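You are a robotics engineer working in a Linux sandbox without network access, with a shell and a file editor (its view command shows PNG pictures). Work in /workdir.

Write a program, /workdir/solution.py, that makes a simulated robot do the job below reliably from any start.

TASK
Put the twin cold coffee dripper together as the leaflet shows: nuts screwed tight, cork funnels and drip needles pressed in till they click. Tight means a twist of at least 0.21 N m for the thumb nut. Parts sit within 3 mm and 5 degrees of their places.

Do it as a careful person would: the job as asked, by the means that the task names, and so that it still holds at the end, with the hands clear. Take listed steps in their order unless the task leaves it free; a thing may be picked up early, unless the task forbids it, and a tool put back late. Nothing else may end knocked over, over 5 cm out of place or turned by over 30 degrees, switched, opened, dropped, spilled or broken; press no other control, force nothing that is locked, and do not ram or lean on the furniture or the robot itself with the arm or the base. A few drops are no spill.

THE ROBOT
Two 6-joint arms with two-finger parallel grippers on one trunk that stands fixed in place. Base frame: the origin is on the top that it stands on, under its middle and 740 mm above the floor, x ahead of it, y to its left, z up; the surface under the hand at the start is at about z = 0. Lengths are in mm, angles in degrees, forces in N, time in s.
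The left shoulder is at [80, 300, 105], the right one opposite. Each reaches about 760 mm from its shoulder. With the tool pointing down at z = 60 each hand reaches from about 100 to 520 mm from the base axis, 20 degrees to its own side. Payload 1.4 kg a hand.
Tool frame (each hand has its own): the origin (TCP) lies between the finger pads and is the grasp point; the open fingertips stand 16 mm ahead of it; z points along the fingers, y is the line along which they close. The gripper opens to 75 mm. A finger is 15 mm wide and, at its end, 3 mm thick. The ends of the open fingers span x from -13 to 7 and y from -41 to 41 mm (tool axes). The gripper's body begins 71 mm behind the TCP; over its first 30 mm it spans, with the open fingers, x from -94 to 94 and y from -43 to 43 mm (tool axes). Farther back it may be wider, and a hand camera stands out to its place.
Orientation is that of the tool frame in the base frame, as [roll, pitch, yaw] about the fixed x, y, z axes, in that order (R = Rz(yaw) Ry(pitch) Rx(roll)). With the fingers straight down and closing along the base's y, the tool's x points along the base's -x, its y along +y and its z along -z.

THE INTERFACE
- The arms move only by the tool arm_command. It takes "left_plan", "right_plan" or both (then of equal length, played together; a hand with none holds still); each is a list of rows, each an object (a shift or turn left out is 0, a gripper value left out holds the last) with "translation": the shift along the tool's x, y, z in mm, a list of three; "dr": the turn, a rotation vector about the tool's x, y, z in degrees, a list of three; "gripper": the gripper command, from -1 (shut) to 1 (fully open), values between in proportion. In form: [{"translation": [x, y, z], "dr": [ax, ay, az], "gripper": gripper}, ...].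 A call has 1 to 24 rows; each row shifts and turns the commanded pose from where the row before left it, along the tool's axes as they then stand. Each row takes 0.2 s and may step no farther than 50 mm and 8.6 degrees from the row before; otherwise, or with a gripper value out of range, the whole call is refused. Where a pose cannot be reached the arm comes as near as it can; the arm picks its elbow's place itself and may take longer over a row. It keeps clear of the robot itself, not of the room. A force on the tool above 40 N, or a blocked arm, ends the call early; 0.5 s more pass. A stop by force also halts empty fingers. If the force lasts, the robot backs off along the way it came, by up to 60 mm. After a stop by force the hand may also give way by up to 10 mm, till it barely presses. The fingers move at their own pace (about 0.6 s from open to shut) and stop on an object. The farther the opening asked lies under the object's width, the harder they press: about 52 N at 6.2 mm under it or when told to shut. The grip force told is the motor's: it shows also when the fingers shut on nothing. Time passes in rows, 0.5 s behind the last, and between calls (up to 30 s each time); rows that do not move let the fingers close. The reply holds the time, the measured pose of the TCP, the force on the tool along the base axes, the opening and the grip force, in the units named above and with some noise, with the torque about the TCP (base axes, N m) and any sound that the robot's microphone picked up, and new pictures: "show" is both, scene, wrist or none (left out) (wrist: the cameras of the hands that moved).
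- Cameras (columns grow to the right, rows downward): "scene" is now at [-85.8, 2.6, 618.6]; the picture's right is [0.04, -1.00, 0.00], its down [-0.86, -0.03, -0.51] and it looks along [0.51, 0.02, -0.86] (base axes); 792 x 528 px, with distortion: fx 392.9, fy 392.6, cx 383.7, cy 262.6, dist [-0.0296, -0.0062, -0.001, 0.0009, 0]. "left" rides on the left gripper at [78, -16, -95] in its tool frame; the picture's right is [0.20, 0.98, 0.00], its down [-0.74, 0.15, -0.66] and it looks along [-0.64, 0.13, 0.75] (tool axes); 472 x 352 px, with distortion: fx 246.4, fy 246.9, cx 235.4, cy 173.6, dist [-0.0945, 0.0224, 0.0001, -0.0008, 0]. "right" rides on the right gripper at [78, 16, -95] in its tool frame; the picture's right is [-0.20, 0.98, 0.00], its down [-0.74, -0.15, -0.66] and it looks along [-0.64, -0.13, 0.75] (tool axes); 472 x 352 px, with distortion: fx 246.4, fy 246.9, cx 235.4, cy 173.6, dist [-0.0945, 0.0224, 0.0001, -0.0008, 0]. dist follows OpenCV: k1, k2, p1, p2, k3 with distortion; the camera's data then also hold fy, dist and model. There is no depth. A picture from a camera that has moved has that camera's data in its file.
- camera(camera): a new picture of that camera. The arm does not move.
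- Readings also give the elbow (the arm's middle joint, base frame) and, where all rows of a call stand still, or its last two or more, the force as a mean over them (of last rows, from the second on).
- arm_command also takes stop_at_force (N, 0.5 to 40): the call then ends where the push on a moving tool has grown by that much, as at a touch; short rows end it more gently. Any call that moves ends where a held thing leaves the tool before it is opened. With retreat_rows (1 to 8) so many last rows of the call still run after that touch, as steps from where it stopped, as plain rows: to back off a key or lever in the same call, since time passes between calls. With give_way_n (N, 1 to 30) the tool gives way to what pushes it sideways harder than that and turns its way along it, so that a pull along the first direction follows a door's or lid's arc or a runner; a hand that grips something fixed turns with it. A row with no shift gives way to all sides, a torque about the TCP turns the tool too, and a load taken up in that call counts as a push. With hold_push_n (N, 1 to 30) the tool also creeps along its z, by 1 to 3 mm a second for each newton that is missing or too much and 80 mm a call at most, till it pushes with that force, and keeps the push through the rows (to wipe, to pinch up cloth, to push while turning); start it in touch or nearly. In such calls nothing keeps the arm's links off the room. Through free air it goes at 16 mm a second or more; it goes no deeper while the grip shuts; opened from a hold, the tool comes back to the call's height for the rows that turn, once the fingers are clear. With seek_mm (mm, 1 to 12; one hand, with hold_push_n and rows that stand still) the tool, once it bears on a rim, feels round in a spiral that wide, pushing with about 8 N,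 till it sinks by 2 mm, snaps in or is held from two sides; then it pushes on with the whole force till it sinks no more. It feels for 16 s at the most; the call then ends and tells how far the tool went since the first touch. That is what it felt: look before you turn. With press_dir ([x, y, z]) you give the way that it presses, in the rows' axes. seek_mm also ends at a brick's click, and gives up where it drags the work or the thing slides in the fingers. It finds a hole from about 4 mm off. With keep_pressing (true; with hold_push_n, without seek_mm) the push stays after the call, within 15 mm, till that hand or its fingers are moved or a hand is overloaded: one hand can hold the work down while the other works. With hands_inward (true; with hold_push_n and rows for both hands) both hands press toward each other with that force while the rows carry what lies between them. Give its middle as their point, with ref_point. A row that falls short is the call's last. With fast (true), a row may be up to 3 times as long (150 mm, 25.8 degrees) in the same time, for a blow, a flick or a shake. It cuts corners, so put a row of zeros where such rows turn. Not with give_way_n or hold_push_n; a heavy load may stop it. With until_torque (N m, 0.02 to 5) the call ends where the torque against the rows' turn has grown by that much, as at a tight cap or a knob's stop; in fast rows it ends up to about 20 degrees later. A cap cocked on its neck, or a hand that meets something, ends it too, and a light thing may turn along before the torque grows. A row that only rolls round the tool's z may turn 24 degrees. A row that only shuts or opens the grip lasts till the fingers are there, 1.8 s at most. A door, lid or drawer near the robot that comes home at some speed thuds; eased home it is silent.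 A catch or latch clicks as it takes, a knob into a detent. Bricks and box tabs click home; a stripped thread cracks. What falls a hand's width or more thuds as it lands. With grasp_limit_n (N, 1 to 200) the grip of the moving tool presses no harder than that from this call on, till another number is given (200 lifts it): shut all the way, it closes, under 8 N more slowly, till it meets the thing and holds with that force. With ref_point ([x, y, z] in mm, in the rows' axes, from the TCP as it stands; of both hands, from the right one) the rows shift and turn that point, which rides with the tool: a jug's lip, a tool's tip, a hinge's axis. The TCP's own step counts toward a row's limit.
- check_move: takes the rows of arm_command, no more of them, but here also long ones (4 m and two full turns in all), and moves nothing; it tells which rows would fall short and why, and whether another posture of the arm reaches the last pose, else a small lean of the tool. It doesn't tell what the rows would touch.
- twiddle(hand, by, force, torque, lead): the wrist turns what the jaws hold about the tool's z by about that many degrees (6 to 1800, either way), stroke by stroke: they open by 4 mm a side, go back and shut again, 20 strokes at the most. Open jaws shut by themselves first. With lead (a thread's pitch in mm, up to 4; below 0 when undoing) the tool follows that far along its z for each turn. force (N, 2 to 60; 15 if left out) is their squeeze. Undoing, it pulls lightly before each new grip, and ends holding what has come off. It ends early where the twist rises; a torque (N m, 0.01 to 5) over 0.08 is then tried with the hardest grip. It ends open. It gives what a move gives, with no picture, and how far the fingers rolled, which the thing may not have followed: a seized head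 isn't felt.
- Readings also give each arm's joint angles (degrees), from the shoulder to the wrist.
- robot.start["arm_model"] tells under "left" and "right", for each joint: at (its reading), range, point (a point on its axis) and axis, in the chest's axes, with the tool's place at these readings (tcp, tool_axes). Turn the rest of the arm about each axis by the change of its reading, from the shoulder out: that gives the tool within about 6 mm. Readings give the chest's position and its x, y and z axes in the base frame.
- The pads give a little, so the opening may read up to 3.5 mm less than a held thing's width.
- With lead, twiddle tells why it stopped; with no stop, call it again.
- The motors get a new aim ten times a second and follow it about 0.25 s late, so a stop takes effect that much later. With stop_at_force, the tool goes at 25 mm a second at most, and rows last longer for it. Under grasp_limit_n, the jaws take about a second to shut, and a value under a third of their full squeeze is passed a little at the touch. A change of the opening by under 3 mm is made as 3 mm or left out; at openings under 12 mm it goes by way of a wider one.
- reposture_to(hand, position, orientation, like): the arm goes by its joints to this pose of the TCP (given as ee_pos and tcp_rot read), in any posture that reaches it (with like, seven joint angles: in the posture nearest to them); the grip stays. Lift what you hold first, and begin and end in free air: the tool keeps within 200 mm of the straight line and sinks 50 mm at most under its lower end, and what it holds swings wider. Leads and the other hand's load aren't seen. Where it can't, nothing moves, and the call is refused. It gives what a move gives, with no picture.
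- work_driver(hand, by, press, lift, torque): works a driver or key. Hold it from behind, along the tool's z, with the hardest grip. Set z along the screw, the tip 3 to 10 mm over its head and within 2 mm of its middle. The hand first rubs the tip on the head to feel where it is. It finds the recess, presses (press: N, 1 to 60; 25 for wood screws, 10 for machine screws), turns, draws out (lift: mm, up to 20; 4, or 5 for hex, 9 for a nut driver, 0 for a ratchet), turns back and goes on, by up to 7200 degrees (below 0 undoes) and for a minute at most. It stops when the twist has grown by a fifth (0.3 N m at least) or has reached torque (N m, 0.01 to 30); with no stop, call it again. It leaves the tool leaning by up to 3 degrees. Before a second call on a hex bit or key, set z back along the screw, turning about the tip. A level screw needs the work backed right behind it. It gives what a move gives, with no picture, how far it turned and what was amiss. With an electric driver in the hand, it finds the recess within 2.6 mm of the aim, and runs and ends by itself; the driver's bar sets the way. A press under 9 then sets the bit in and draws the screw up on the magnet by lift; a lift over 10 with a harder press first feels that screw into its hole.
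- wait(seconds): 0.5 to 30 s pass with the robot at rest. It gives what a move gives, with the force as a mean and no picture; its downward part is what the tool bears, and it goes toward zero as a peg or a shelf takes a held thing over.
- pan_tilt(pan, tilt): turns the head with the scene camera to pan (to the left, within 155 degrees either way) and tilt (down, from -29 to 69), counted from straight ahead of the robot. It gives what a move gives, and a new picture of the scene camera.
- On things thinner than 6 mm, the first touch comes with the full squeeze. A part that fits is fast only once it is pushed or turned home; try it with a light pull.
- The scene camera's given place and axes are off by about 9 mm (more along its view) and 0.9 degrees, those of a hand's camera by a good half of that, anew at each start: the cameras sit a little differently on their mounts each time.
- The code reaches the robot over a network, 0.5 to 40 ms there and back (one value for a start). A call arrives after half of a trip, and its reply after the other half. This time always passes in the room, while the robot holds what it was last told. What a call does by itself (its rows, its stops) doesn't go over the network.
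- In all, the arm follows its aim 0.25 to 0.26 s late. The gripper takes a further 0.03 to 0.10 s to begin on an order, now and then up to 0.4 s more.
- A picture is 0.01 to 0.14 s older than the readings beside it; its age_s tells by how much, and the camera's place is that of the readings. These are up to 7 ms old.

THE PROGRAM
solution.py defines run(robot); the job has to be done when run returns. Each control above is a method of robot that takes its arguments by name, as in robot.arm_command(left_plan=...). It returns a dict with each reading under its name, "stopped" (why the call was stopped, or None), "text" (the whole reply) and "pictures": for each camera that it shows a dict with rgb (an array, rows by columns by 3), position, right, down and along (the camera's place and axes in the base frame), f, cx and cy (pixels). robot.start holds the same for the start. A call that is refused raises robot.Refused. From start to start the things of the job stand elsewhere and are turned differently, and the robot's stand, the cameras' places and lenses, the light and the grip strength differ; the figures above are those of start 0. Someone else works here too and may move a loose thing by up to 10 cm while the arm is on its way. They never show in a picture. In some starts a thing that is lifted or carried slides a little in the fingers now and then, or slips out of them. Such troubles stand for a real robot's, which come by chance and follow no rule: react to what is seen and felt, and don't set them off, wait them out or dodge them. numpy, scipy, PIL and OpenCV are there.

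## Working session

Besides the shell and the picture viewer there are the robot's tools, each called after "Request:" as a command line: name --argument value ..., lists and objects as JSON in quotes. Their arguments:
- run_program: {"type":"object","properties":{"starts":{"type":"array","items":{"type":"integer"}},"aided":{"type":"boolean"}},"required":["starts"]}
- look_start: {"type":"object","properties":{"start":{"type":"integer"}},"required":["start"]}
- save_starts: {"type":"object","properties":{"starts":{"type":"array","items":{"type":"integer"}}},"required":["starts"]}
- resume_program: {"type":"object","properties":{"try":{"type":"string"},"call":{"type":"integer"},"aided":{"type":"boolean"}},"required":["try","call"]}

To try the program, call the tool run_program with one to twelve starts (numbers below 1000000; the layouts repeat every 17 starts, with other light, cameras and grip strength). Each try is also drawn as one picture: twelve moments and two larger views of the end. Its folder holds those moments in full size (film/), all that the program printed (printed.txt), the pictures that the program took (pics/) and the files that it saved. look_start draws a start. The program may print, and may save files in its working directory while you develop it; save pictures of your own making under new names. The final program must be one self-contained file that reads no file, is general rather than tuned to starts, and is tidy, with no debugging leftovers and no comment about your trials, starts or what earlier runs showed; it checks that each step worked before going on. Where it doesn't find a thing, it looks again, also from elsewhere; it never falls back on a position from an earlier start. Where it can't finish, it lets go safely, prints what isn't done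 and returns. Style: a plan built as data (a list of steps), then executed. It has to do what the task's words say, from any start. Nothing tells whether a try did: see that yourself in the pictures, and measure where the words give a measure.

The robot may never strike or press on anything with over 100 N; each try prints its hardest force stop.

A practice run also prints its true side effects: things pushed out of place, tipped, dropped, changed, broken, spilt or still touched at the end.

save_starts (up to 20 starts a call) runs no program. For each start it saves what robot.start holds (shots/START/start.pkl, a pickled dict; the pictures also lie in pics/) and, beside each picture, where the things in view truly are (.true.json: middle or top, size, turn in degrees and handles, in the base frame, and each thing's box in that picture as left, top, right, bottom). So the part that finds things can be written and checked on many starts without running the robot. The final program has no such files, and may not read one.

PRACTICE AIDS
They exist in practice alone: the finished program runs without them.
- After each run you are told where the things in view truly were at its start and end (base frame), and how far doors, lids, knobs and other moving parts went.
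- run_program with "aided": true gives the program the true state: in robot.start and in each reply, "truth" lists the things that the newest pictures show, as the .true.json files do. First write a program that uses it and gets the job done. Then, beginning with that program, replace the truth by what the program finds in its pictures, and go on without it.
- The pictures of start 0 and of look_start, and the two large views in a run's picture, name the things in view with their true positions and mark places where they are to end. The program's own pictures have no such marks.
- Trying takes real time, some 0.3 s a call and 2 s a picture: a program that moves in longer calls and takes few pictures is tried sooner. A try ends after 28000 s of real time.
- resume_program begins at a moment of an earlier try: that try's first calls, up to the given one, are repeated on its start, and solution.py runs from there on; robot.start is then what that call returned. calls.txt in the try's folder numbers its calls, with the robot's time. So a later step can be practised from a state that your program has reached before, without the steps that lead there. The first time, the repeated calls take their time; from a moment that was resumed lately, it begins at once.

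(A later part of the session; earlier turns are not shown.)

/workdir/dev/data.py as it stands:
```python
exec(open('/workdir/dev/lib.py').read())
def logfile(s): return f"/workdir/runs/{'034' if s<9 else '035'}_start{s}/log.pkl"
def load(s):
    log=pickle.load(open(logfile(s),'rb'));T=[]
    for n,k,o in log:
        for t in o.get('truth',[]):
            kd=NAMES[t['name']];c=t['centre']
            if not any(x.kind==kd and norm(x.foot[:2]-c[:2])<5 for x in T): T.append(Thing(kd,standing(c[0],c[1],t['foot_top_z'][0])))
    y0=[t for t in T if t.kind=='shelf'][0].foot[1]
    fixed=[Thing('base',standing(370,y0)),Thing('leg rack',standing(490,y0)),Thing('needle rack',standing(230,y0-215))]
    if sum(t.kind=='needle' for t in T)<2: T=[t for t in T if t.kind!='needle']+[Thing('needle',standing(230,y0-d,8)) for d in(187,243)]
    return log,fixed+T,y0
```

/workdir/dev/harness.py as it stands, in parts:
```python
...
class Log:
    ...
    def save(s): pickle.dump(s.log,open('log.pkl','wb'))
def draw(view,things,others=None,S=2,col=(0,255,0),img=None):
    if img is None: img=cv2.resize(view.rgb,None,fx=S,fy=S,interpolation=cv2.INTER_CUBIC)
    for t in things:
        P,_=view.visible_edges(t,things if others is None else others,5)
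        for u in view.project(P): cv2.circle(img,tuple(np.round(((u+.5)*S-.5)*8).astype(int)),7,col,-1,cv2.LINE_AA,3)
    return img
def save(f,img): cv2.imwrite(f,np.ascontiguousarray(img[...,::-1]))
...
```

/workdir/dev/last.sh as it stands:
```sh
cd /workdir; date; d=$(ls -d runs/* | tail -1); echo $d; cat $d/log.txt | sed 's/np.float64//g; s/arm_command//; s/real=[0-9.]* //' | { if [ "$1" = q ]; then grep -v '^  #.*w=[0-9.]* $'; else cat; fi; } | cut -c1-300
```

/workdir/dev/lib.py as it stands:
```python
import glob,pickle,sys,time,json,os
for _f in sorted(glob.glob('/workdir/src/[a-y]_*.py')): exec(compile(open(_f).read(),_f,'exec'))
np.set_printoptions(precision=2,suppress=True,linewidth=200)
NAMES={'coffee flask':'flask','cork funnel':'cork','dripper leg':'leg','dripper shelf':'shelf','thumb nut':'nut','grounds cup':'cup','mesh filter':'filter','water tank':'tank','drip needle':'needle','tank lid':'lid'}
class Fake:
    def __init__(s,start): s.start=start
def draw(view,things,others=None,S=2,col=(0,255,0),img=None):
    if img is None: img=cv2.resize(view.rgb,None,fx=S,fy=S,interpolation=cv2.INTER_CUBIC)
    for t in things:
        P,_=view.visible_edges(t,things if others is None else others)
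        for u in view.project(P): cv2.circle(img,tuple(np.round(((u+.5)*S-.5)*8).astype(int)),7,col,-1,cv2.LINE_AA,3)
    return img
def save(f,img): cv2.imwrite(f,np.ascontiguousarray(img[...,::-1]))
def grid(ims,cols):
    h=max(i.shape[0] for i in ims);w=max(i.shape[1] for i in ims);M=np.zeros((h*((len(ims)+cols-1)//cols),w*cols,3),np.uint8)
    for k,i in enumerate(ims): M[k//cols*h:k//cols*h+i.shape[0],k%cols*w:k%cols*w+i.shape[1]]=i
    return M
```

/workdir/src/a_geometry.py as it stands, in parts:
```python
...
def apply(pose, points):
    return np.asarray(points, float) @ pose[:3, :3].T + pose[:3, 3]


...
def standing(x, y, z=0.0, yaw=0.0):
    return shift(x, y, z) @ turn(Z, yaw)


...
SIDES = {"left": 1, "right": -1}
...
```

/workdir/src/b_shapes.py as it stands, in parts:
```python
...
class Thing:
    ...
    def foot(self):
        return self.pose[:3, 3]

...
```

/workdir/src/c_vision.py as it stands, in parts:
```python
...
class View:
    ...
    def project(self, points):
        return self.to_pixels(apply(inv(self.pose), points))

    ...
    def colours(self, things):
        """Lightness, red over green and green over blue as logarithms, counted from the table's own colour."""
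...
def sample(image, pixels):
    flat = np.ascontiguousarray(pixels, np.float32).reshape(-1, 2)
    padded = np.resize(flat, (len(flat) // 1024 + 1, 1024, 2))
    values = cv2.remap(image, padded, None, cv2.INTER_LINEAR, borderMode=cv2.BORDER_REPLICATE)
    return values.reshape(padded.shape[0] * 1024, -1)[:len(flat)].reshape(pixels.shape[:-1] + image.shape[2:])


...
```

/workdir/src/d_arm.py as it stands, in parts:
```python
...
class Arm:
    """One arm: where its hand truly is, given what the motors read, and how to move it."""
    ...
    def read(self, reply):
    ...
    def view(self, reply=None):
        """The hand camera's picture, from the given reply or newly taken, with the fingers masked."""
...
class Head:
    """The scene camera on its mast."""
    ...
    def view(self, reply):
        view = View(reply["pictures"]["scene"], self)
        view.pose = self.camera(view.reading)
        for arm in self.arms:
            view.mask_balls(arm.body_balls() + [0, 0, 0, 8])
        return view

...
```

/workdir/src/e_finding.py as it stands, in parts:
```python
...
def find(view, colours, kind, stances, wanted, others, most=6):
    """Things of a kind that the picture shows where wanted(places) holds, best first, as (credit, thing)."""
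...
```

```bash
cd /workdir && cat dev/exp_lib.py dev/e4.py dev/e5.py dev/e6.py dev/e7.py dev/e3.py dev/e2.py
```

```text
GRASP={ # height of pad point, pad point along tool z, width, opening, lift
 'flask':(60,4,54,75,30),'cork':(12,10,56,75,25),'leg':(102,4,16,40,22),'shelf':(5,10,58,75,25),'nut':(11,10,26,46,25),
 'cup':(56,4,54,75,30),'filter':(54,9,12,34,25),'tank':(80,4,56,75,25),'needle':(81,9,12,34,30),'lid':(13,10,56,75,25)}
def grasp_pose(kind,pose,heading,lean):
    h,z,*_=GRASP[kind]
    return tool_pose(apply(pose,[0,0,h]),heading,lean)@shift(1.5,0,-z)
def up(T,d): return shift(z=d)@T
class Job:
    def __init__(s,r):
        s.r=r;s.arms={h:Arm(r,h) for h in SIDES};s.k=0
    def world0(s):
        cal=pickle.load(open('/workdir/dev/cal0c.pkl','rb'))
        for h,a in s.arms.items(): a.errors,a.mount=cal[h]
        y0=-30
        def T(k,x,y,z=0): return Thing(k,standing(x,y,z))
        s.base=T('base',370,y0)
        s.things=[s.base,T('shelf',245,y0,12),T('leg rack',490,y0),T('needle rack',230,y0-215),T('leg',490,y0+50,4),T('leg',490,y0-50,4),T('needle',230,y0-187,8),T('needle',230,y0-243,8),
          T('flask',113,-52),T('flask',235,-333),T('cork',106,101),T('cork',471,-270),T('cup',339,-254),T('cup',398,277),T('filter',132,-232),T('filter',231,335),T('lid',464,172),T('lid',477,-155),T('nut',200,244),T('nut',309,231),T('tank',506,275),T('tank',653,-326)]
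        s.extra=[Thing('board',standing(600,y0),Shape([Block(35,195,0,320)])),Thing('stand',standing(430,y0+425),Shape([Block(55,55,0,200)]))]
    def dump(s,name):
        d=dict(things=[(t.kind,t.pose) for t in s.things],arms={h:(a.errors,a.mount,a.aim,a.grip,s.things.index(a.load) if a.load else None) for h,a in s.arms.items()})
        pickle.dump(d,open(f'state_{name}.pkl','wb'));s.r.say('CHECKPOINT',name,'after call',s.r.n)
    def restore(s,f):
        s.world0();d=pickle.load(open(f,'rb'))
        for t,(k,p) in zip(s.things,d['things']): t.pose=p
        for h,a in s.arms.items():
            a.errors,a.mount,a.aim,a.grip,i=d['arms'][h];a.load=None if i is None else s.things[i]
    def find(s,kind,x,y): return min([t for t in s.things if t.kind==kind],key=lambda t:norm(t.foot[:2]-[x,y]))
    def clear(s,a,opening=None,mates=(),skip=()):
        return Clearance(a,[t for t in s.things+s.extra if t not in skip],a.opening if opening is None else opening,a.load,a.grip,mates)
    def go(s,a,q,**k):
        t=time.time();way=find_route(a.aim,q,s.clear(a,max(a.opening,k.get('opening') or 0)));s.r.say('route',len(way),round(time.time()-t,1))
        w=[]
        for x in way: w+=[x,x]
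        return a.follow(w[:-1],**k)
    def park(s,a): s.go(a,np.r_[120*a.side,10,70,70,0,0])
    def snap(s,v,things,name):
        s.k+=1;save(f'v{s.k:02d}_{name}.png',draw(v,things,s.things))
    def choose(s,t,goal,entry,mates,leans,hands=('left','right'),heads=None,heads2=None):
        best=[]
        h,z,w,opening,lift=GRASP[t.kind]
        for hn in hands:
            a=s.arms[hn]
            for lean in leans:
                res=[]
                for pose,hs,rise,carry in ((t.pose,heads,lift,False),(goal,heads2,entry+10,True)):
                    hs=np.arange(-180,180,10.) if hs is None else np.array(hs,float)
                    T=np.array([[up(grasp_pose(t.kind,pose,x,lean),d) for d in (0,rise/2,rise)] for x in hs]);q=a.joints_for(T)
                    c=Clearance(a,[x for x in s.things+s.extra if x is not t],opening if not carry else w+14)(q.reshape(-1,6)).reshape(-1,3)
                    m=joint_margin(q).min(1);sc=np.minimum(m,6)+np.minimum(c[:,1:].min(1),15)+2*np.minimum(c[:,0],6)-.04*np.abs(q[:,0,4])-.03*np.abs(q[:,0,5])-100*(m<2.5)-100*(c.min(1)<1)
                    i=np.nan_to_num(sc,nan=-999).argmax();res.append((sc[i],hs[i],round(m[i],1),c[i].round(1)))
                best.append((np.nan_to_num(res[0][0]+res[1][0]-.3*abs(lean-10),nan=-999),hn,lean,res))
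        b=max(best,key=lambda b:b[0]);s.r.say('choice',b)
        assert b[0]>-50
        return s.arms[b[1]],b[2],b[3][0][1],b[3][1][1]
    def glide(s,a,Ts,force=0,point=None,rest=0,**k):
        q=a.joints_for(np.array(Ts));assert joint_margin(q).min()>-3,q
        ff=np.degrees(a.jacobian(a.joints,point)[:3].T@(-UP*force))/JOINT_STIFFNESS if force else 0
        return a.follow(np.clip(q+a.bias+ff,JOINT_RANGE[:,0]+.2,JOINT_RANGE[:,1]-.2),rest=rest,**k)
    def settle(s,a,T,point,tol=1.2,n=3):
        errs=[]
        for i in range(n+1):
            err=apply(a.tool()@inv(T),point)-point;errs.append(err.round(1).tolist())
            if i==n or norm(err[:2])<tol and abs(err[2])<1.5*tol: break
            a.bias=a.bias+.8*(a.joints_for(T)-a.joints);s.glide(a,[T])
        s.r.say('settle',errs,'rot',difference(T,a.tool(),point)[3:],'bias',a.bias)
    def pick(s,a,t,heading,lean):
        h,z,w,opening,lift=GRASP[t.kind];rise=max(lift,t.shape.height-h+35);a.bias=np.zeros(6)
        H=next(H for H in [up(grasp_pose(t.kind,t.pose,heading,lean+e),rise) for e in range(0,40,5)] if joint_margin(a.joints_for(H))>2)
        v=a.view(s.go(a,a.joints_for(H),opening=opening,rest=1,show='wrist'))
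        p0=t.pose;x,sd=align(v,[t],s.things,t.pose,[6,6,.7,0,0,2 if t.kind in('leg','shelf') else 0],search=motion_grid((6,1),(6,1),0,0,0,0))
        s.r.say('look',t.kind,x,sd,v.agreement(t,s.things),t.foot,truth_near(a.reply,t.kind,t.foot));s.snap(v,[t],'look')
        T=grasp_pose(t.kind,t.pose,heading+(x[5] if t.kind in('leg','shelf') else 0),lean)
        a.follow(a.line(H,up(T,1.5),15),rest=0)
        s.settle(a,T,T[:3,3],1.5,3)
        a.follow([a.aim],opening=0,rest=4)
        a.load,a.grip=t,inv(a.tool())@t.pose;a.grip[1,3]-=apply(a.grip,[0,0,h])[1]
        s.r.say('gripped',a.opening,a.reply[a.name+'_gripper_force'])
        T=a.tool();s.glide(a,[up(T,d) for d in np.linspace(0,lift+3,4)[1:]])
    def measure(s,a,v,refs,name='hover'):
        t=a.load;h=GRASP[t.kind][0];fr=a.tool()@shift(-1.5,0,GRASP[t.kind][1])
        x,sd=align(v,[t],s.things,fr,[.7,.5,.7,.5,1,.5],(2,1.5,1.5));a.grip=inv(a.tool())@t.pose
        s.r.say('inhand',x,sd,v.agreement(t,s.things),'centre',apply(t.pose,[0,0,t.shape.height/2]),'tilt',round(tilt_of(t.pose),1),truth_near(a.reply,t.kind,t.foot))
        old=[r.pose for r in refs];fr=shift(*t.foot)
        x,sd=align(v,refs,s.things,fr,[2,2,2,.5,.5,.5]);s.r.say('refs',x,sd,[np.round(v.agreement(r,s.things),2).tolist() for r in refs]);s.snap(v,refs+[t],name)
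        for r,p in zip(refs,old): r.pose=p
        return fr@nudge(x)@inv(fr)
    def hover(s,a,goal,entry,heading,refs,gap=10):
        t=a.load
        goal=goal@turn(Z,wrap(heading-heading_of(goal@inv(a.grip))) if t.kind not in('leg','shelf') else 180*round((heading-heading_of(goal@inv(a.grip)))/180))
        v=a.view(s.go(a,a.joints_for(up(goal,entry+gap)@inv(a.grip)),rest=2,show='wrist',pace=.7))
        M=s.measure(a,v,refs)
        return M@goal
    def where(s,a,goal): return difference(a.load.pose,goal,a.load.foot)
    def release(s,a,goal,rise=45):
        t=a.load;a.load=None;w=GRASP[t.kind][2]
        a.follow([a.joints],rest=0)
        a.follow([a.aim],opening=min(75,w+16),rest=3);t.pose=goal;T=a.tool()
        qs=next(qs for qs in [a.line(T,up(T,rise)@turn(Y,-e),15) for e in range(0,40,4)] if joint_margin(qs).min()>1)
        v=a.view(a.follow(qs,rest=1,show='wrist'));s.snap(v,[t],'done');s.r.say('released',t.kind,goal[:3,3],truth_near(a.reply,t.kind,t.foot))
def run(robot):
    r=Log(robot);j=Job(r)
    try: experiment(r,j)
    except Exception: r.say(traceback.format_exc());print('CRASH')
    r.save()

def insert(r,j,a,goal,entry,radius=0,off=(0,0),depth=None,corner=0,tries=8):
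    t=a.load;G=lambda P:P@inv(a.grip);a.bias=np.zeros(6);h=np.radians(heading_of(G(goal)));u=-np.array([np.cos(h),np.sin(h),0]);s=np.cross(UP,u);c=goal[:3,3]
    def P(z,o=0,th=0,d=0):
        m=nudge(np.r_[(u+corner*s)*d+UP*z+o,(s-corner*u)*th],c+u*radius+corner*8*s);return G(m@goal)
    th=4 if radius else 0;z0=None
    for k in range(tries):
        o=np.r_[off,0]+(1.3*np.sqrt(k)*np.array([np.cos(2.4*k),np.sin(2.4*k),0]));d=-2.5 if th else 0
        j.glide(a,[P(entry+4,o,th,d)]);T=P(entry+4,o,th,d);j.settle(a,T,apply(T@a.grip,[0,0,0]),1.3,2)
        if th:
            j.glide(a,[P(entry,o,th,d),P(entry-5,o,th,d)]);r.say(' touch',j.where(a,goal))
            j.glide(a,[P(entry-6,o,th,x) for x in(1,4,7)]);r.say(' drag',j.where(a,goal))
            j.glide(a,[P(entry-7,o,th/2,6),P(entry-8,o,0,4),P(entry-9,o,0,0)])
        else: j.glide(a,[P(z,o) for z in(entry,entry-4,entry-8)])
        w=j.where(a,goal);r.say('try',k,w)
        if w[2]<entry-3.5 or tries==1: break
    else: raise Trouble('not in')
    o=np.r_[w[:2],0]*.5;end=-3 if depth is None else depth
    if entry-8>end:
        j.glide(a,[P(z,o) for z in np.linspace(entry-8,end,int((entry-end)/5)+1)[1:]]);r.say('down',j.where(a,goal))
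def press(r,j,a,goal,forces,at=0):
    T=a.tool()
    for F in forces:
        o=j.glide(a,[T],F,a.load.foot+UP*at);r.say('press',F,j.where(a,goal))
        if 'heard' in o: break
    j.glide(a,[a.tool()]);r.say('relaxed',j.where(a,goal))
def land(r,j,a,g,entry,tries=10,tol=.9,inz=3):
    G=lambda z,o:shift(*o,z)@g@inv(a.grip);a.bias=np.zeros(6)
    for k in range(tries):
        o=1.1*np.sqrt(k)*np.array([np.cos(2.4*k),np.sin(2.4*k)])
        for i in range(5):
            j.glide(a,[G(entry+z,o) for z in (9,9,6,3.5)]);e=j.where(a,g);err=e[:3]-[*o,entry+3.5];r.say('  aim',err,e[3:])
            ok=norm(err[:2])<tol and abs(err[2])<2.5
            a.bias=a.bias+(.3 if ok else .7)*(a.joints_for(G(entry+3.5,o))-a.joints)
            if ok: break
        j.glide(a,[G(entry+z,o) for z in (1,-2,-5)]);w=j.where(a,g);r.say('peck',k,o,w)
        if w[2]<entry-inz: return o
    raise Trouble('not in')
def sink(r,j,a,g,z0,z1,o=(0,0)):
    j.glide(a,[shift(*o,z)@g@inv(a.grip) for z in np.linspace(z0,z1,int((z0-z1)/5)+2)[1:]]);r.say('down',j.where(a,g))
def press2(r,j,a,goal,forces,h,show='none'):
    q0=a.joints.copy();p=apply(a.load.pose,[0,0,h]);tq=np.degrees(a.jacobian(q0,p)[:3].T@-UP)
    flex=JOINT_FLEX
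    for F in forces:
        aim=q0+F*tq*(1/JOINT_STIFFNESS+flex/1000);r.say('margin',joint_margin(aim),aim-q0)
        if joint_margin(aim)<0: break
        o=a.follow([aim],rest=1,show=show);r.say('press',F,j.where(a,goal),o[a.name+'_contact_force'],[truth_near(o,k,p) for k in('needle','tank')])
        if 'heard' in o: break
    a.follow([q0-(q0-a.joints)*.3]);r.say('relaxed',j.where(a,goal))
def arc(a,g,h0,h1,z,step):
    base=g@turn(Z,-heading_of(g@inv(a.grip)))
    hs=np.linspace(h0,h1,int(np.ceil(abs(h1-h0)/step))+1)[1:]
    return [up(base@turn(Z,h),z)@inv(a.grip) for h in hs]
def send(r,a,qs,ws,**k):
    P=link_poses(np.array([a.aim]+list(qs)),a.side)[-1];st=inv(P[:-1])@P[1:]
    rows=[dict(translation=s[:3,3].tolist(),dr=v.tolist(),gripper=float(np.clip(2*w/75-1,-1,1))) for s,v,w in zip(st,rotation_vector(st),ws)]
    o=a.read(r.arm_command(**{a.name+'_plan':rows},**k));a.aim=qs[-1];return o
def experiment(r,j):
    j.restore('/workdir/runs/022_start0/state_snug.pkl');L,R=j.arms['left'],j.arms['right'];a=L;a.bias=np.zeros(6)
    a.read(r.start);a.resync()
    goal=j.base.pose@shift(0,115,136);goal=goal@turn(Z,wrap(10-heading_of(goal@inv(a.grip))))
    g=shift(.2,1.4,.2)@goal
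    z=1.5;h=-110
    for n in range(3):
        back=list(a.joints_for(np.array(arc(a,g,h,35,z,23))));h=-100
        o=send(r,a,[a.aim]*2+back+[back[-1]]*3,[40]*(2+len(back))+[0]*3,fast=True,show='wrist');r.say(truth_near(o,'nut',g[:3,3]));j.dump(f'grip{n}')
        for T in arc(a,g,35,-100,z,15):
            o=send(r,a,list(a.joints_for(np.array([blend(a.tool(a.aim),T,.5),T,T,T]))),[0]*4,fast=True,show='wrist')
            r.say('step',j.where(a,g),a.aim-a.joints,o['left_moment'],truth_near(o,'nut',g[:3,3]),truth_near(o,'leg',g[:3,3]))
            if o.get('heard'): return
def experiment(r,j):
    j.restore('/workdir/runs/027_start0/state_needledown.pkl');L,R=j.arms['left'],j.arms['right'];a=L;a.read(r.start)
    goal=standing(370,20,211.5);g=shift(-2.2,1.2,-.3)@goal@turn(Z,yaw_of(a.load.pose))
    q0=a.joints.copy();p=apply(a.load.pose,[0,0,81]);tq=np.degrees(a.jacobian(q0,p)[:3].T@-UP)*(1/JOINT_STIFFNESS+JOINT_FLEX/1000)
    a.follow([q0+12*tq],rest=0)
    d=a.jacobian(q0,p)@tq;r.say('dir',d)
    Rm=link_poses(a.aim,1)[-1][:3,:3]
    for F in (19,19,19,22,22):
        o=a.read(r.arm_command(left_plan=[{'dr':(Rm.T@d[3:]*.7).tolist()}]*3,hold_push_n=F,press_dir=(Rm.T@d[:3]/norm(d[:3])).tolist(),show='wrist'));r.say('press',F,j.where(a,g),[truth_near(o,k,p) for k in('needle','tank')])
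        if 'heard' in o or o['stopped']: break
    a.resync(q0+1.5*tq);o=r.camera(camera='left');r.say('relaxed',j.where(a,g),[truth_near(o,k,p) for k in('needle','tank')])
    j.release(a,goal);j.dump('needle')
    shelf=j.find('shelf',370,-30);cup=j.find('cup',370,20);tank=j.find('tank',370,20);needle=j.find('needle',370,20)
    t=j.find('lid',464,172);goal=standing(370,20,274-7.5)
    a,lean,h1,h2=j.choose(t,goal,34,[],[40,45,50],['left'])
    j.pick(a,t,h1,lean);g=j.hover(a,goal,34,h2,[needle,cup,tank]);j.dump('lidhover');a.bias=np.zeros(6)
    o=land(r,j,a,g,34);sink(r,j,a,g,29,12,o);o=land(r,j,a,g,7.5);sink(r,j,a,g,3,-2,o);j.release(a,goal);j.dump('lid')
def experiment(r,j):
    a=j.arms['right'];rng=np.random.default_rng(1);out=[]
    a.resync(np.array([0,-10,80,80,0,0.]));q0=a.aim
    C=Clearance(a,[],50)
    n=0
    while n<260:
        P=np.array([tool_pose([rng.uniform(-50,300),rng.uniform(-520,30),rng.choice([rng.uniform(60,120),rng.uniform(60,380)])],rng.uniform(-180,180),rng.uniform(-10,70)) for i in range(400)])
        Q=a.joints_for(P);ok=joint_margin(Q)>2;Q=Q[ok];c=C(Q)
        for q in Q[(c<8)&(c>-25)]:
            mid=np.r_[q[0],q0[1:]];path=np.linspace(mid,q,60);c=C(path);k=np.argmax(c<45) if (c<45).any() else 0
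            if k<3: continue
            qs=np.vstack([np.linspace(q0,mid,4)[1:],np.linspace(mid,path[k-1],5)[1:],np.linspace(path[k-1],q,18)[1:]])
            if C(np.linspace(q0,mid,10)).min()<40: continue
            T=link_poses(np.vstack([q0,qs]),-1)[-1];st=inv(T[:-1])@T[1:]
            rows=[dict(translation=s[:3,3].tolist(),dr=v.tolist()) for s,v in zip(st,rotation_vector(st))]
            try: o=r.r.check_move(right_plan=rows)
            except r.Refused as e: r.say('refused',e);continue
            out.append((qs,o['text']));n+=1
            if n<6: r.say({k:v for k,v in o.items() if k!='pictures'})
    pickle.dump(out,open('probe.pkl','wb'))
def experiment(r,j):
    j.restore('/workdir/runs/031_start0/state_lidhover.pkl');L,R=j.arms['left'],j.arms['right'];a=L;a.read(r.start);a.resync()
    o=r.camera(camera='left');r.say([t for t in o['truth'] if NAMES[t['name']] in('lid','tank','needle')])
    j.release(a,standing(370,20,272))
    o=r.camera(camera='scene');r.say([t for t in o['truth'] if NAMES[t['name']] in('lid','tank','needle')])
    o=r.wait(seconds=1)
    o=r.camera(camera='left');r.say([t for t in o['truth'] if NAMES[t['name']] in('lid','tank','needle')])
    j.dump('lid')
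def rowsend(a,aims,**k):
    poses=link_poses(np.array([a.aim]+list(aims)),a.side)[-1];st=inv(poses[:-1])@poses[1:]
    o=a.read(a.robot.arm_command(**{a.name+'_plan':[{"translation":s[:3,3].tolist(),"dr":v.tolist()} for s,v in zip(st,rotation_vector(st))]},**k));a.aim=aims[-1];return o
def run(robot):
    r=Log(robot);rng=np.random.default_rng(1);out=[]
    a=Arm(r,'right');a.follow([np.r_[a.joints[0],TRAVEL_POSTURE[1:]]])
    F=JOINT_FRICTION
    for lean,z in ((20,200),(40,300)):
        q0=a.joints_for(tool_pose((330,-200,z),20,lean));a.follow([np.r_[q0[0],TRAVEL_POSTURE[1:]],q0])
        # settling in time
        for s in (1,-1):
            rowsend(a,[q0+s*1.2]);seq=[a.joints-a.aim]
            for i in range(3): a.read(r.wait(seconds=.5));seq.append(a.joints-a.aim)
            r.say('time',s,np.array(seq))
        schemes={'uni':lambda q:[q-4*F,q-4*F,q,q],'dith':lambda q:[q+k*F for k in(3,-2.4,1.8,-1.3,.9,-.5,0)],'plain':lambda q:[q,q]}
        for name,f in schemes.items():
            for trial in range(4):
                goal=q0+rng.normal(0,.6,6);aim=goal+(F if name=='uni' else 0);E=[];Q=[]
                for it in range(4):
                    rowsend(a,f(aim));e=goal-a.joints;E.append(a.tool()[:3,3]-a.tool(goal)[:3,3]);Q.append(a.joints-aim);aim=aim+e
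                r.say(name,np.array(E).round(1).tolist());out.append((lean,name,E,Q))
    pickle.dump(out,open('out.pkl','wb'))
def experiment(r,j):
    j.restore('/workdir/runs/016_start0/state_legs.pkl');L,R=j.arms['left'],j.arms['right']
    t=j.find('cork',106,101);fl=j.find('flask',370,20);goal=fl.pose@shift(0,0,72-7.6)
    a,lean,h1,h2=j.choose(t,goal,7.6,[fl],[10,15,20,30,40],['left'])
    j.pick(a,t,h1,lean);g=j.hover(a,goal,7.6,h2,[j.base,fl]);insert(r,j,a,g,7.6,0,off=(1,2),tries=1,depth=9);press(r,j,a,g,(8,16,22,28))
    j.release(a,goal);j.dump('cork2')
    t=j.find('shelf',245,-30);goal=j.base.pose@shift(0,0,126)
    a,lean,h1,h2=j.choose(t,goal,26,[],[5,10,15,20,25,30],['left'],[-90,90],[-90,90])
    j.pick(a,t,h1,lean);g=j.hover(a,goal,26,h2,[x for x in j.things if x.kind in('base','leg rack','needle rack','needle')]);j.dump('shelfhover');insert(r,j,a,g,26);j.release(a,goal);j.dump('shelf')
    t=j.find('nut',200,244);goal=j.base.pose@shift(0,115,136)
    a,lean,h1,h2=j.choose(t,goal,8,[],[0],['left'])
    j.pick(a,t,h1,lean);g=j.hover(a,goal,16,h2,[x for x in j.things if x.kind in('shelf','leg')],4);j.dump('nuthover')
    insert(r,j,a,g,16,tries=1,depth=9);press(r,j,a,g,(3,6));j.dump('nuton')
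    o=a.read(r.twiddle(hand='left',by=720,force=15,torque=.3,lead=1.0));r.say(o['text'][-500:]);r.say(difference(a.tool()@a.grip,g,g[:3,3]),truth_near(o,'nut',g[:3,3]));r.camera(camera='left')
```

View /workdir/start0/pics/000_scene.png

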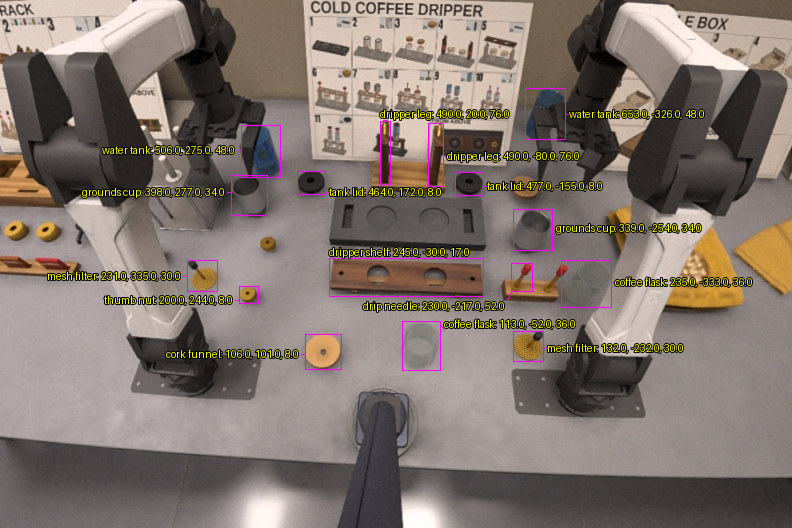

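```bash
cd /workdir && cat > /tmp/m.py <<'E'
exec(open('/workdir/dev/data.py').read())
ims=[]
for s in (0,3,6,7,9,13):
    log,T,y0=load(s)
    ims.append([o for n,k,o in log if n=='camera'][0]['pictures']['scene']['rgb'])
save('/tmp/a.png',grid(ims,2))
for s in range(17):
    log,T,y0=load(s)
    print(s,round(y0),log[0][2]['head pan, tilt'],' '.join(f"{t.kind[:3]}({t.foot[0]:.0f},{t.foot[1]:.0f})" for t in sorted(T,key=lambda t:t.kind) if t.kind in LOOSE_KINDS))
E
python3 /tmp/m.py
```

```text
0 -30 [2.0, 59.1] cor(106,101) cup(398,277) cup(339,-254) fil(231,335) fil(132,-232) fla(113,-52) fla(235,-333) lid(464,172) lid(477,-155) nut(200,244) tan(506,275) tan(653,-326)
1 70 [6.9, 51.2] cor(284,276) cor(619,-220) cup(475,242) cup(316,-143) fil(391,309) fil(425,-168) fla(147,184) fla(131,-148) lid(291,-237) lid(249,461) nut(199,304) tan(492,355) tan(473,-77)
2 70 [10.6, 59.1] cor(166,247) cor(90,-149) cup(560,452) cup(480,-226) fil(481,207) fil(576,-207) fla(132,145) fla(673,-226) lid(273,300) lid(372,-126) nut(455,301) tan(289,406) tan(334,-258)
3 270 [35.4, 61.4] cor(193,475) cor(392,58) cup(537,651) cup(407,-22) fil(361,496) fil(141,-57) fla(464,511) fla(314,-58) lid(484,407) lid(610,-41) nut(123,422) tan(549,530) tan(485,17)
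4 -80 [-9.5, 50.4] cor(147,57) cup(497,208) cup(380,-333) fil(482,76) fil(668,-372) fla(274,268) fla(167,-215) lid(389,198) lid(482,-277) nut(148,136) tan(660,225) tan(479,-393)
5 270 [20.6, 58.3] cor(275,566) cor(78,75) cup(317,470) cup(387,54) fil(567,651) fil(299,46) fla(131,473) fla(359,-44) lid(406,470) lid(480,44) nut(489,483) tan(486,585) tan(588,-4)
6 -230 [-30.5, 59.6] cor(145,115) cor(340,-481) cup(287,54) cup(463,-528) fil(122,-179) fil(488,-447) fla(292,150) fla(103,-520) lid(436,-18) lid(487,-371) nut(157,-28) tan(461,97) tan(633,-538)
7 170 [22.9, 57.0] cor(363,374) cor(121,10) cup(402,452) cup(160,-147) fil(487,507) fil(467,-51) fla(111,459) fla(310,-138) lid(248,519) lid(475,33) nut(157,307) nut(240,365) tan(610,484) tan(540,-157)
8 70 [7.9, 59.2] cor(488,-245) cor(176,418) cup(478,220) cup(159,2) fil(625,-208) fil(577,449) fla(494,335) fla(320,-175) lid(607,354) lid(445,-148) nut(66,131) nut(172,68) tan(340,349) tan(73,-97)
9 270 [26.5, 53.9] cor(325,473) cor(85,140) cup(130,560) cup(587,3) fil(490,402) fil(472,146) fla(485,500) fla(313,47) lid(628,606) lid(464,66) nut(218,483) nut(116,415) tan(337,571) tan(494,-27)
10 20 [-0.1, 56.5] cor(151,-7) cup(348,271) cup(382,-276) fil(131,164) fil(165,-211) fla(260,315) fla(292,-273) lid(491,266) lid(639,-257) nut(186,318) tan(609,327) tan(498,-263)
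11 -30 [7.1, 60.5] cor(117,117) cup(477,263) cup(49,-126) fil(117,0) fil(157,-202) fla(279,182) fla(463,-242) lid(479,155) lid(390,-329) nut(412,285) tan(248,361) tan(519,-340)
12 70 [20.2, 61.1] cor(161,258) cor(300,-167) cup(207,459) cup(508,-236) fil(406,339) fil(106,-88) fla(532,351) fla(400,-132) lid(481,196) lid(159,-193) nut(158,170) nut(271,378) tan(568,444) tan(414,-224)
13 270 [26.6, 52.3] cor(78,484) cor(301,65) cup(421,526) cup(136,177) fil(296,523) fil(385,53) fla(191,646) fla(100,83) lid(480,399) lid(505,-26) nut(156,384) nut(218,453) tan(513,605) tan(607,-58)
14 270 [19.3, 52.0] cor(75,496) cor(620,12) cup(472,596) cup(343,-46) fil(253,502) fil(489,141) fla(321,595) fla(364,56) lid(409,469) lid(149,-10) nut(308,456) tan(588,541) tan(451,63) tan(451,-11)
15 170 [21.3, 61.2] cor(452,442) cor(127,-138) cup(514,551) cup(368,-137) fil(266,544) fil(479,-15) fla(185,427) fla(54,100) lid(548,437) lid(352,-40) nut(166,264) tan(304,373) tan(553,-165)
16 270 [26.8, 54.0] cor(309,551) cor(410,-24) cup(119,487) cup(372,64) fil(396,480) fil(236,-35) fla(279,643) fla(134,-31) lid(500,586) lid(476,147) nut(411,550) tan(481,470) tan(579,-7)
```

View /tmp/a.png

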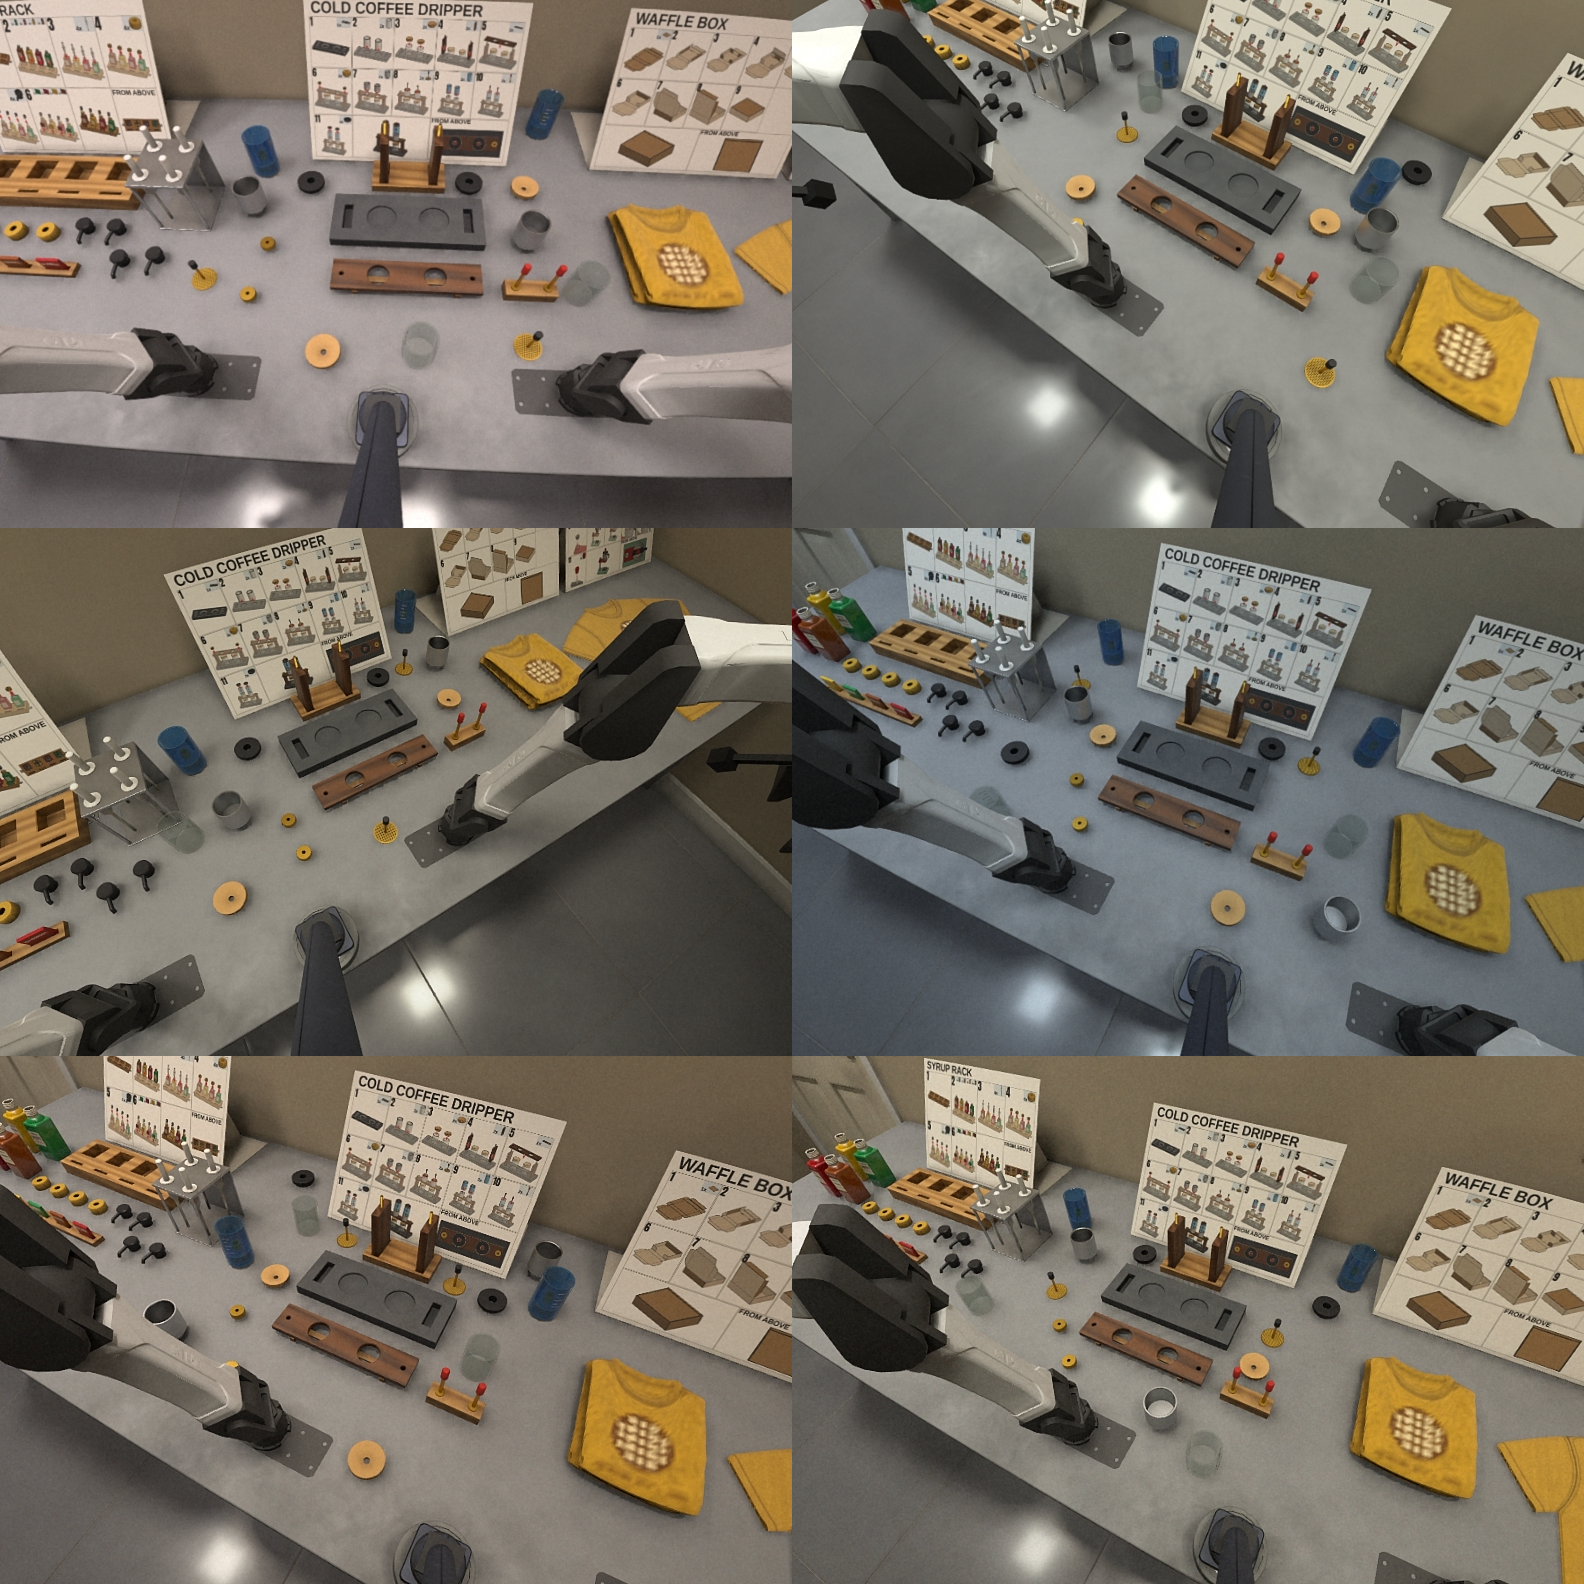

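```bash
cd /workdir && export OMP_NUM_THREADS=1 OPENBLAS_NUM_THREADS=1 && (python3 dev/t4.py 8 9 10 11 12 > /tmp/o1.txt 2>&1 & python3 dev/t4.py 13 14 15 16 > /tmp/o2.txt 2>&1; wait; cat /tmp/o1.txt /tmp/o2.txt | sed 's/np.float64//g' | cut -c1-330)
```

```text
8 True ['nut', 'cup'] ag [0.84 0.88 0.85 0.81 0.82 0.8 ] [0.88 0.87 0.88 0.87 0.82 0.86 0.81] 
   base [-3.99 -0.38  0.09] err 0.6 [] 
   res [[0.8, 0.8, 1.6, 1.7, 2.2, 0.8], [0.4, 0.2, 0.3, 0.3, 0.4, 0.4]] tool [array([ 0.09,  0.11, -0.9 ]), array([-0.23,  0.34,  0.  ])] t [6.2 1.6 2.2 1.4]
9 True ['nut', 'cup'] ag [0.83 0.86 0.8  0.79 0.75 0.81] [0.89 0.86 0.9  0.83 0.8  0.77 0.83] 
   base [-11.97   2.44   0.23] err 0.6 [] 
   res [[1.2, 0.9, 1.4, 4.1, 3.4], [0.4, 0.5, 0.4, 0.8, 0.2]] tool [array([ 0.43,  0.06, -1.6 ]), array([ 2.08,  0.55, -2.64])] t [4.9 1.3 2.3 1.5]
10 True ['lid'] ag [0.86 0.87 0.88 0.75 0.81 0.77] [0.79 0.87 0.88 0.88 0.78 0.83 0.78] 
   base [ 0.01 -5.54  0.28] err 0.4 [('cork', [409.0, -188.0], (311.0)), ('nut', [464.0, 134.0], (331.0))] 
   res [[3.0, 4.2, 3.3, 2.8, 1.3], [0.4, 0.2, 0.2, 0.2, 0.3]] tool [array([ 1.07, -0.76, -0.74]), array([-0.57,  0.15,  0.72])] t [5.8 1.4 2.5 1.4]
11 True ['cup'] ag [0.87 0.86 0.87 0.83 0.9  0.89] [0.86 0.89 0.9  0.85 0.86 0.91 0.9 ] 
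   base [ 3.4  -6.5  -0.27] err 0.5 [('cork', [299.0, -273.0], (424.0)), ('nut', [173.0, 252.0], (245.0))] 
   res [[1.9, 1.7, 1.9, 1.8, 2.2, 1.8], [0.2, 0.1, 0.2, 0.3, 0.5, 0.5]] tool [array([-0.14,  0.1 ,  0.78]), array([ 0.17,  0.65, -0.5 ])] t [6.  1.4 2.3 1.5]
Traceback (most recent call last):
  File "/workdir/dev/t4.py", line 13, in <module>
    v=SV[0];ok=W.find_fixtures(v);t1=time.time();W.find_missing(v);m0=W.missing();fit_together([v],W.things,[head],(3,2,1.5));t2=time.time()
                                                 ~~~~~~~~~~~~~~^^^
  File "/workdir/src/f_survey.py", line 127, in find_missing
    for score, thing in find(view, colours, kind, [np.eye(4)], wanted, self.things):
                        ~~~~^^^^^^^^^^^^^^^^^^^^^^^^^^^^^^^^^^^^^^^^^^^^^^^^^^^^^^^
  File "/workdir/src/e_finding.py", line 82, in find
    keep[keep] = wanted(places[keep]) & view.shows(places[keep] + middle)
                 ~~~~~~^^^^^^^^^^^^^^
  File "/workdir/src/f_survey.py", line 126, in <lambda>
    wanted = lambda places: self.near_base(places) & vacant(places, self.things + ROBOT_BODY, 12)
                            ~~~~~~~~~~~~~~^^^^^^^^
  File "/workdir/src/f_survey.py", line 102, in near_base
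    return np.abs(apply(inv(self.base.pose), places)[:, 1]) < 500
                            ^^^^^^^^^
  File "/workdir/src/f_survey.py", line 96, in base
    return self.of_kind("base")[0]
           ~~~~~~~~~~~~~~~~~~~~^^^
IndexError: list index out of range
13 True ['cork'] ag [0.87 0.89 0.82 0.83 0.8  0.9 ] [0.88 0.9  0.91 0.87 0.85 0.83 0.93] 
   base [1.27 5.38 0.52] err 0.6 [('tank', [509.0, 611.0], (3.0))] 
   res [[2.3, 0.8, 1.4, 1.8, 1.9, 2.9], [0.3, 0.3, 0.3, 0.5, 0.6, 0.6]] tool [array([ 0.09,  0.71, -0.47]), array([ 1.01,  0.19, -0.9 ])] t [4.5 1.1 2.3 1.6]
14 True ['cork'] ag [0.81 0.8  0.69 0.82 0.8  0.81] [0.87 0.88 0.82 0.8  0.81 0.86 0.86] 
   base [ 15.14 -11.    -0.7 ] err 0.6 [('nut', [195.0, 244.0], (240.0))] 
   res [[2.9, 1.1, 2.1, 2.3, 2.8, 2.5], [0.8, 0.5, 0.8, 0.3, 0.3, 0.4]] tool [array([-0.14, -0.2 ,  0.13]), array([ 1.43,  0.49, -1.38])] t [4.7 1.2 2.2 1.5]
15 True ['cup'] ag [0.85 0.86 0.83 0.84 0.87 0.83] [0.83 0.88 0.88 0.87 0.86 0.89 0.89] 
   base [-2.98  3.82  0.02] err 0.7 [('nut', [308.0, 455.0], (237.0))] 
   res [[2.4, 2.1, 2.8, 1.5, 2.7, 1.9], [0.7, 0.3, 0.6, 0.4, 0.5, 0.4]] tool [array([-0.04, -0.24, -1.05]), array([0.22, 0.08, 0.09])] t [5.5 1.3 2.2 1.4]
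16 True ['flask'] ag [0.86 0.89 0.8  0.83 0.82 0.89] [0.82 0.88 0.92 0.85 0.83 0.83 0.91] 
   base [-5.46  1.64 -0.23] err 0.5 [('nut', [142.0, 270.0], (386.0)), ('cup', [128.0, -30.0], (257.0))] 
   res [[2.6, 1.4, 3.2, 3.0, 2.2, 3.0], [0.3, 0.7, 0.3, 0.2, 0.4, 0.2]] tool [array([ 0.51,  0.12, -0.96]), array([ 2.32,  0.5 , -1.64])] t [5.8 1.4 2.3 1.5]
```

```bash
cd /workdir && cat > /tmp/m.py <<'E'
exec(open('/workdir/dev/data.py').read())
s=12
log,T,y0=load(s);rb=Fake(log[0][2]);arms={h:Arm(rb,h) for h in SIDES};head=Head(rb,list(arms.values()))
for n,k,o in log[1:]:
    if 'left_ee_pos' in o:
        for a in arms.values(): a.read(o)
    if n in('camera','pan_tilt'):
        v=head.view(o);c=v.colours([]);b=T[0]
        print(sample(c,v.project(apply(b.pose,LOOKS['base'].probes))).round(2).T)
        f=find(v,c,'base',[standing(0,0,0,y) for y in np.arange(-45,46,3.)],on_table,[],most=3);print([(round(x,2),t.foot) for x,t in f])
        if n=='camera': save('/tmp/a.png',draw(v,[t for x,t in f],[]))
E
python3 /tmp/m.py
```

```text
[[-0.17 -0.34 -0.36 -0.6   0.04 -0.33 -0.19 -0.17]
 [-0.01 -0.   -0.03 -0.02  0.   -0.02  0.01 -0.01]
 [ 0.   -0.01 -0.01 -0.   -0.    0.01 -0.   -0.01]]
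[(np.float32(0.4), array([357.69,  81.13,  -0.  ])), (np.float32(0.26), array([358.46, 103.72,  -0.  ])), (np.float32(0.26), array([360.4 ,  -9.47,   0.  ]))]
[[-0.39 -0.36 -0.37 -0.39 -0.3  -0.45 -0.39 -0.44]
 [-0.01 -0.03 -0.03 -0.   -0.    0.   -0.   -0.01]
 [-0.    0.    0.01 -0.    0.01 -0.02 -0.04  0.  ]]
[(np.float32(0.71), array([373.66,  80.73,  -0.  ])), (np.float32(0.33), array([346.77,  80.33,  -0.  ])), (np.float32(0.26), array([375.84,  61.55,  -0.  ]))]
[[-0.18 -0.41 -0.36 -1.18  0.03 -0.26 -0.32 -0.22]
 [ 0.01 -0.   -0.02 -0.01  0.    0.01  0.03 -0.  ]
 [-0.   -0.03  0.01  0.02 -0.    0.02  0.03 -0.01]]
[(np.float32(0.44), array([355.91,  80.94,  -0.  ])), (np.float32(0.31), array([356.77, 104.68,   0.  ])), (np.float32(0.27), array([329.31,  87.5 ,  -0.  ]))]
[[-0.27 -0.37 -0.37 -0.37 -0.02 -0.47 -0.41 -0.39]
 [-0.    0.02 -0.   -0.01 -0.   -0.01 -0.   -0.01]
 [-0.01 -0.02 -0.02 -0.01 -0.   -0.03 -0.03 -0.01]]
[(np.float32(0.53), array([364.64,  84.51,  -0.  ])), (np.float32(0.33), array([364.42, 103.43,  -0.  ])), (np.float32(0.27), array([345.4,  83. ,   0. ]))]
```

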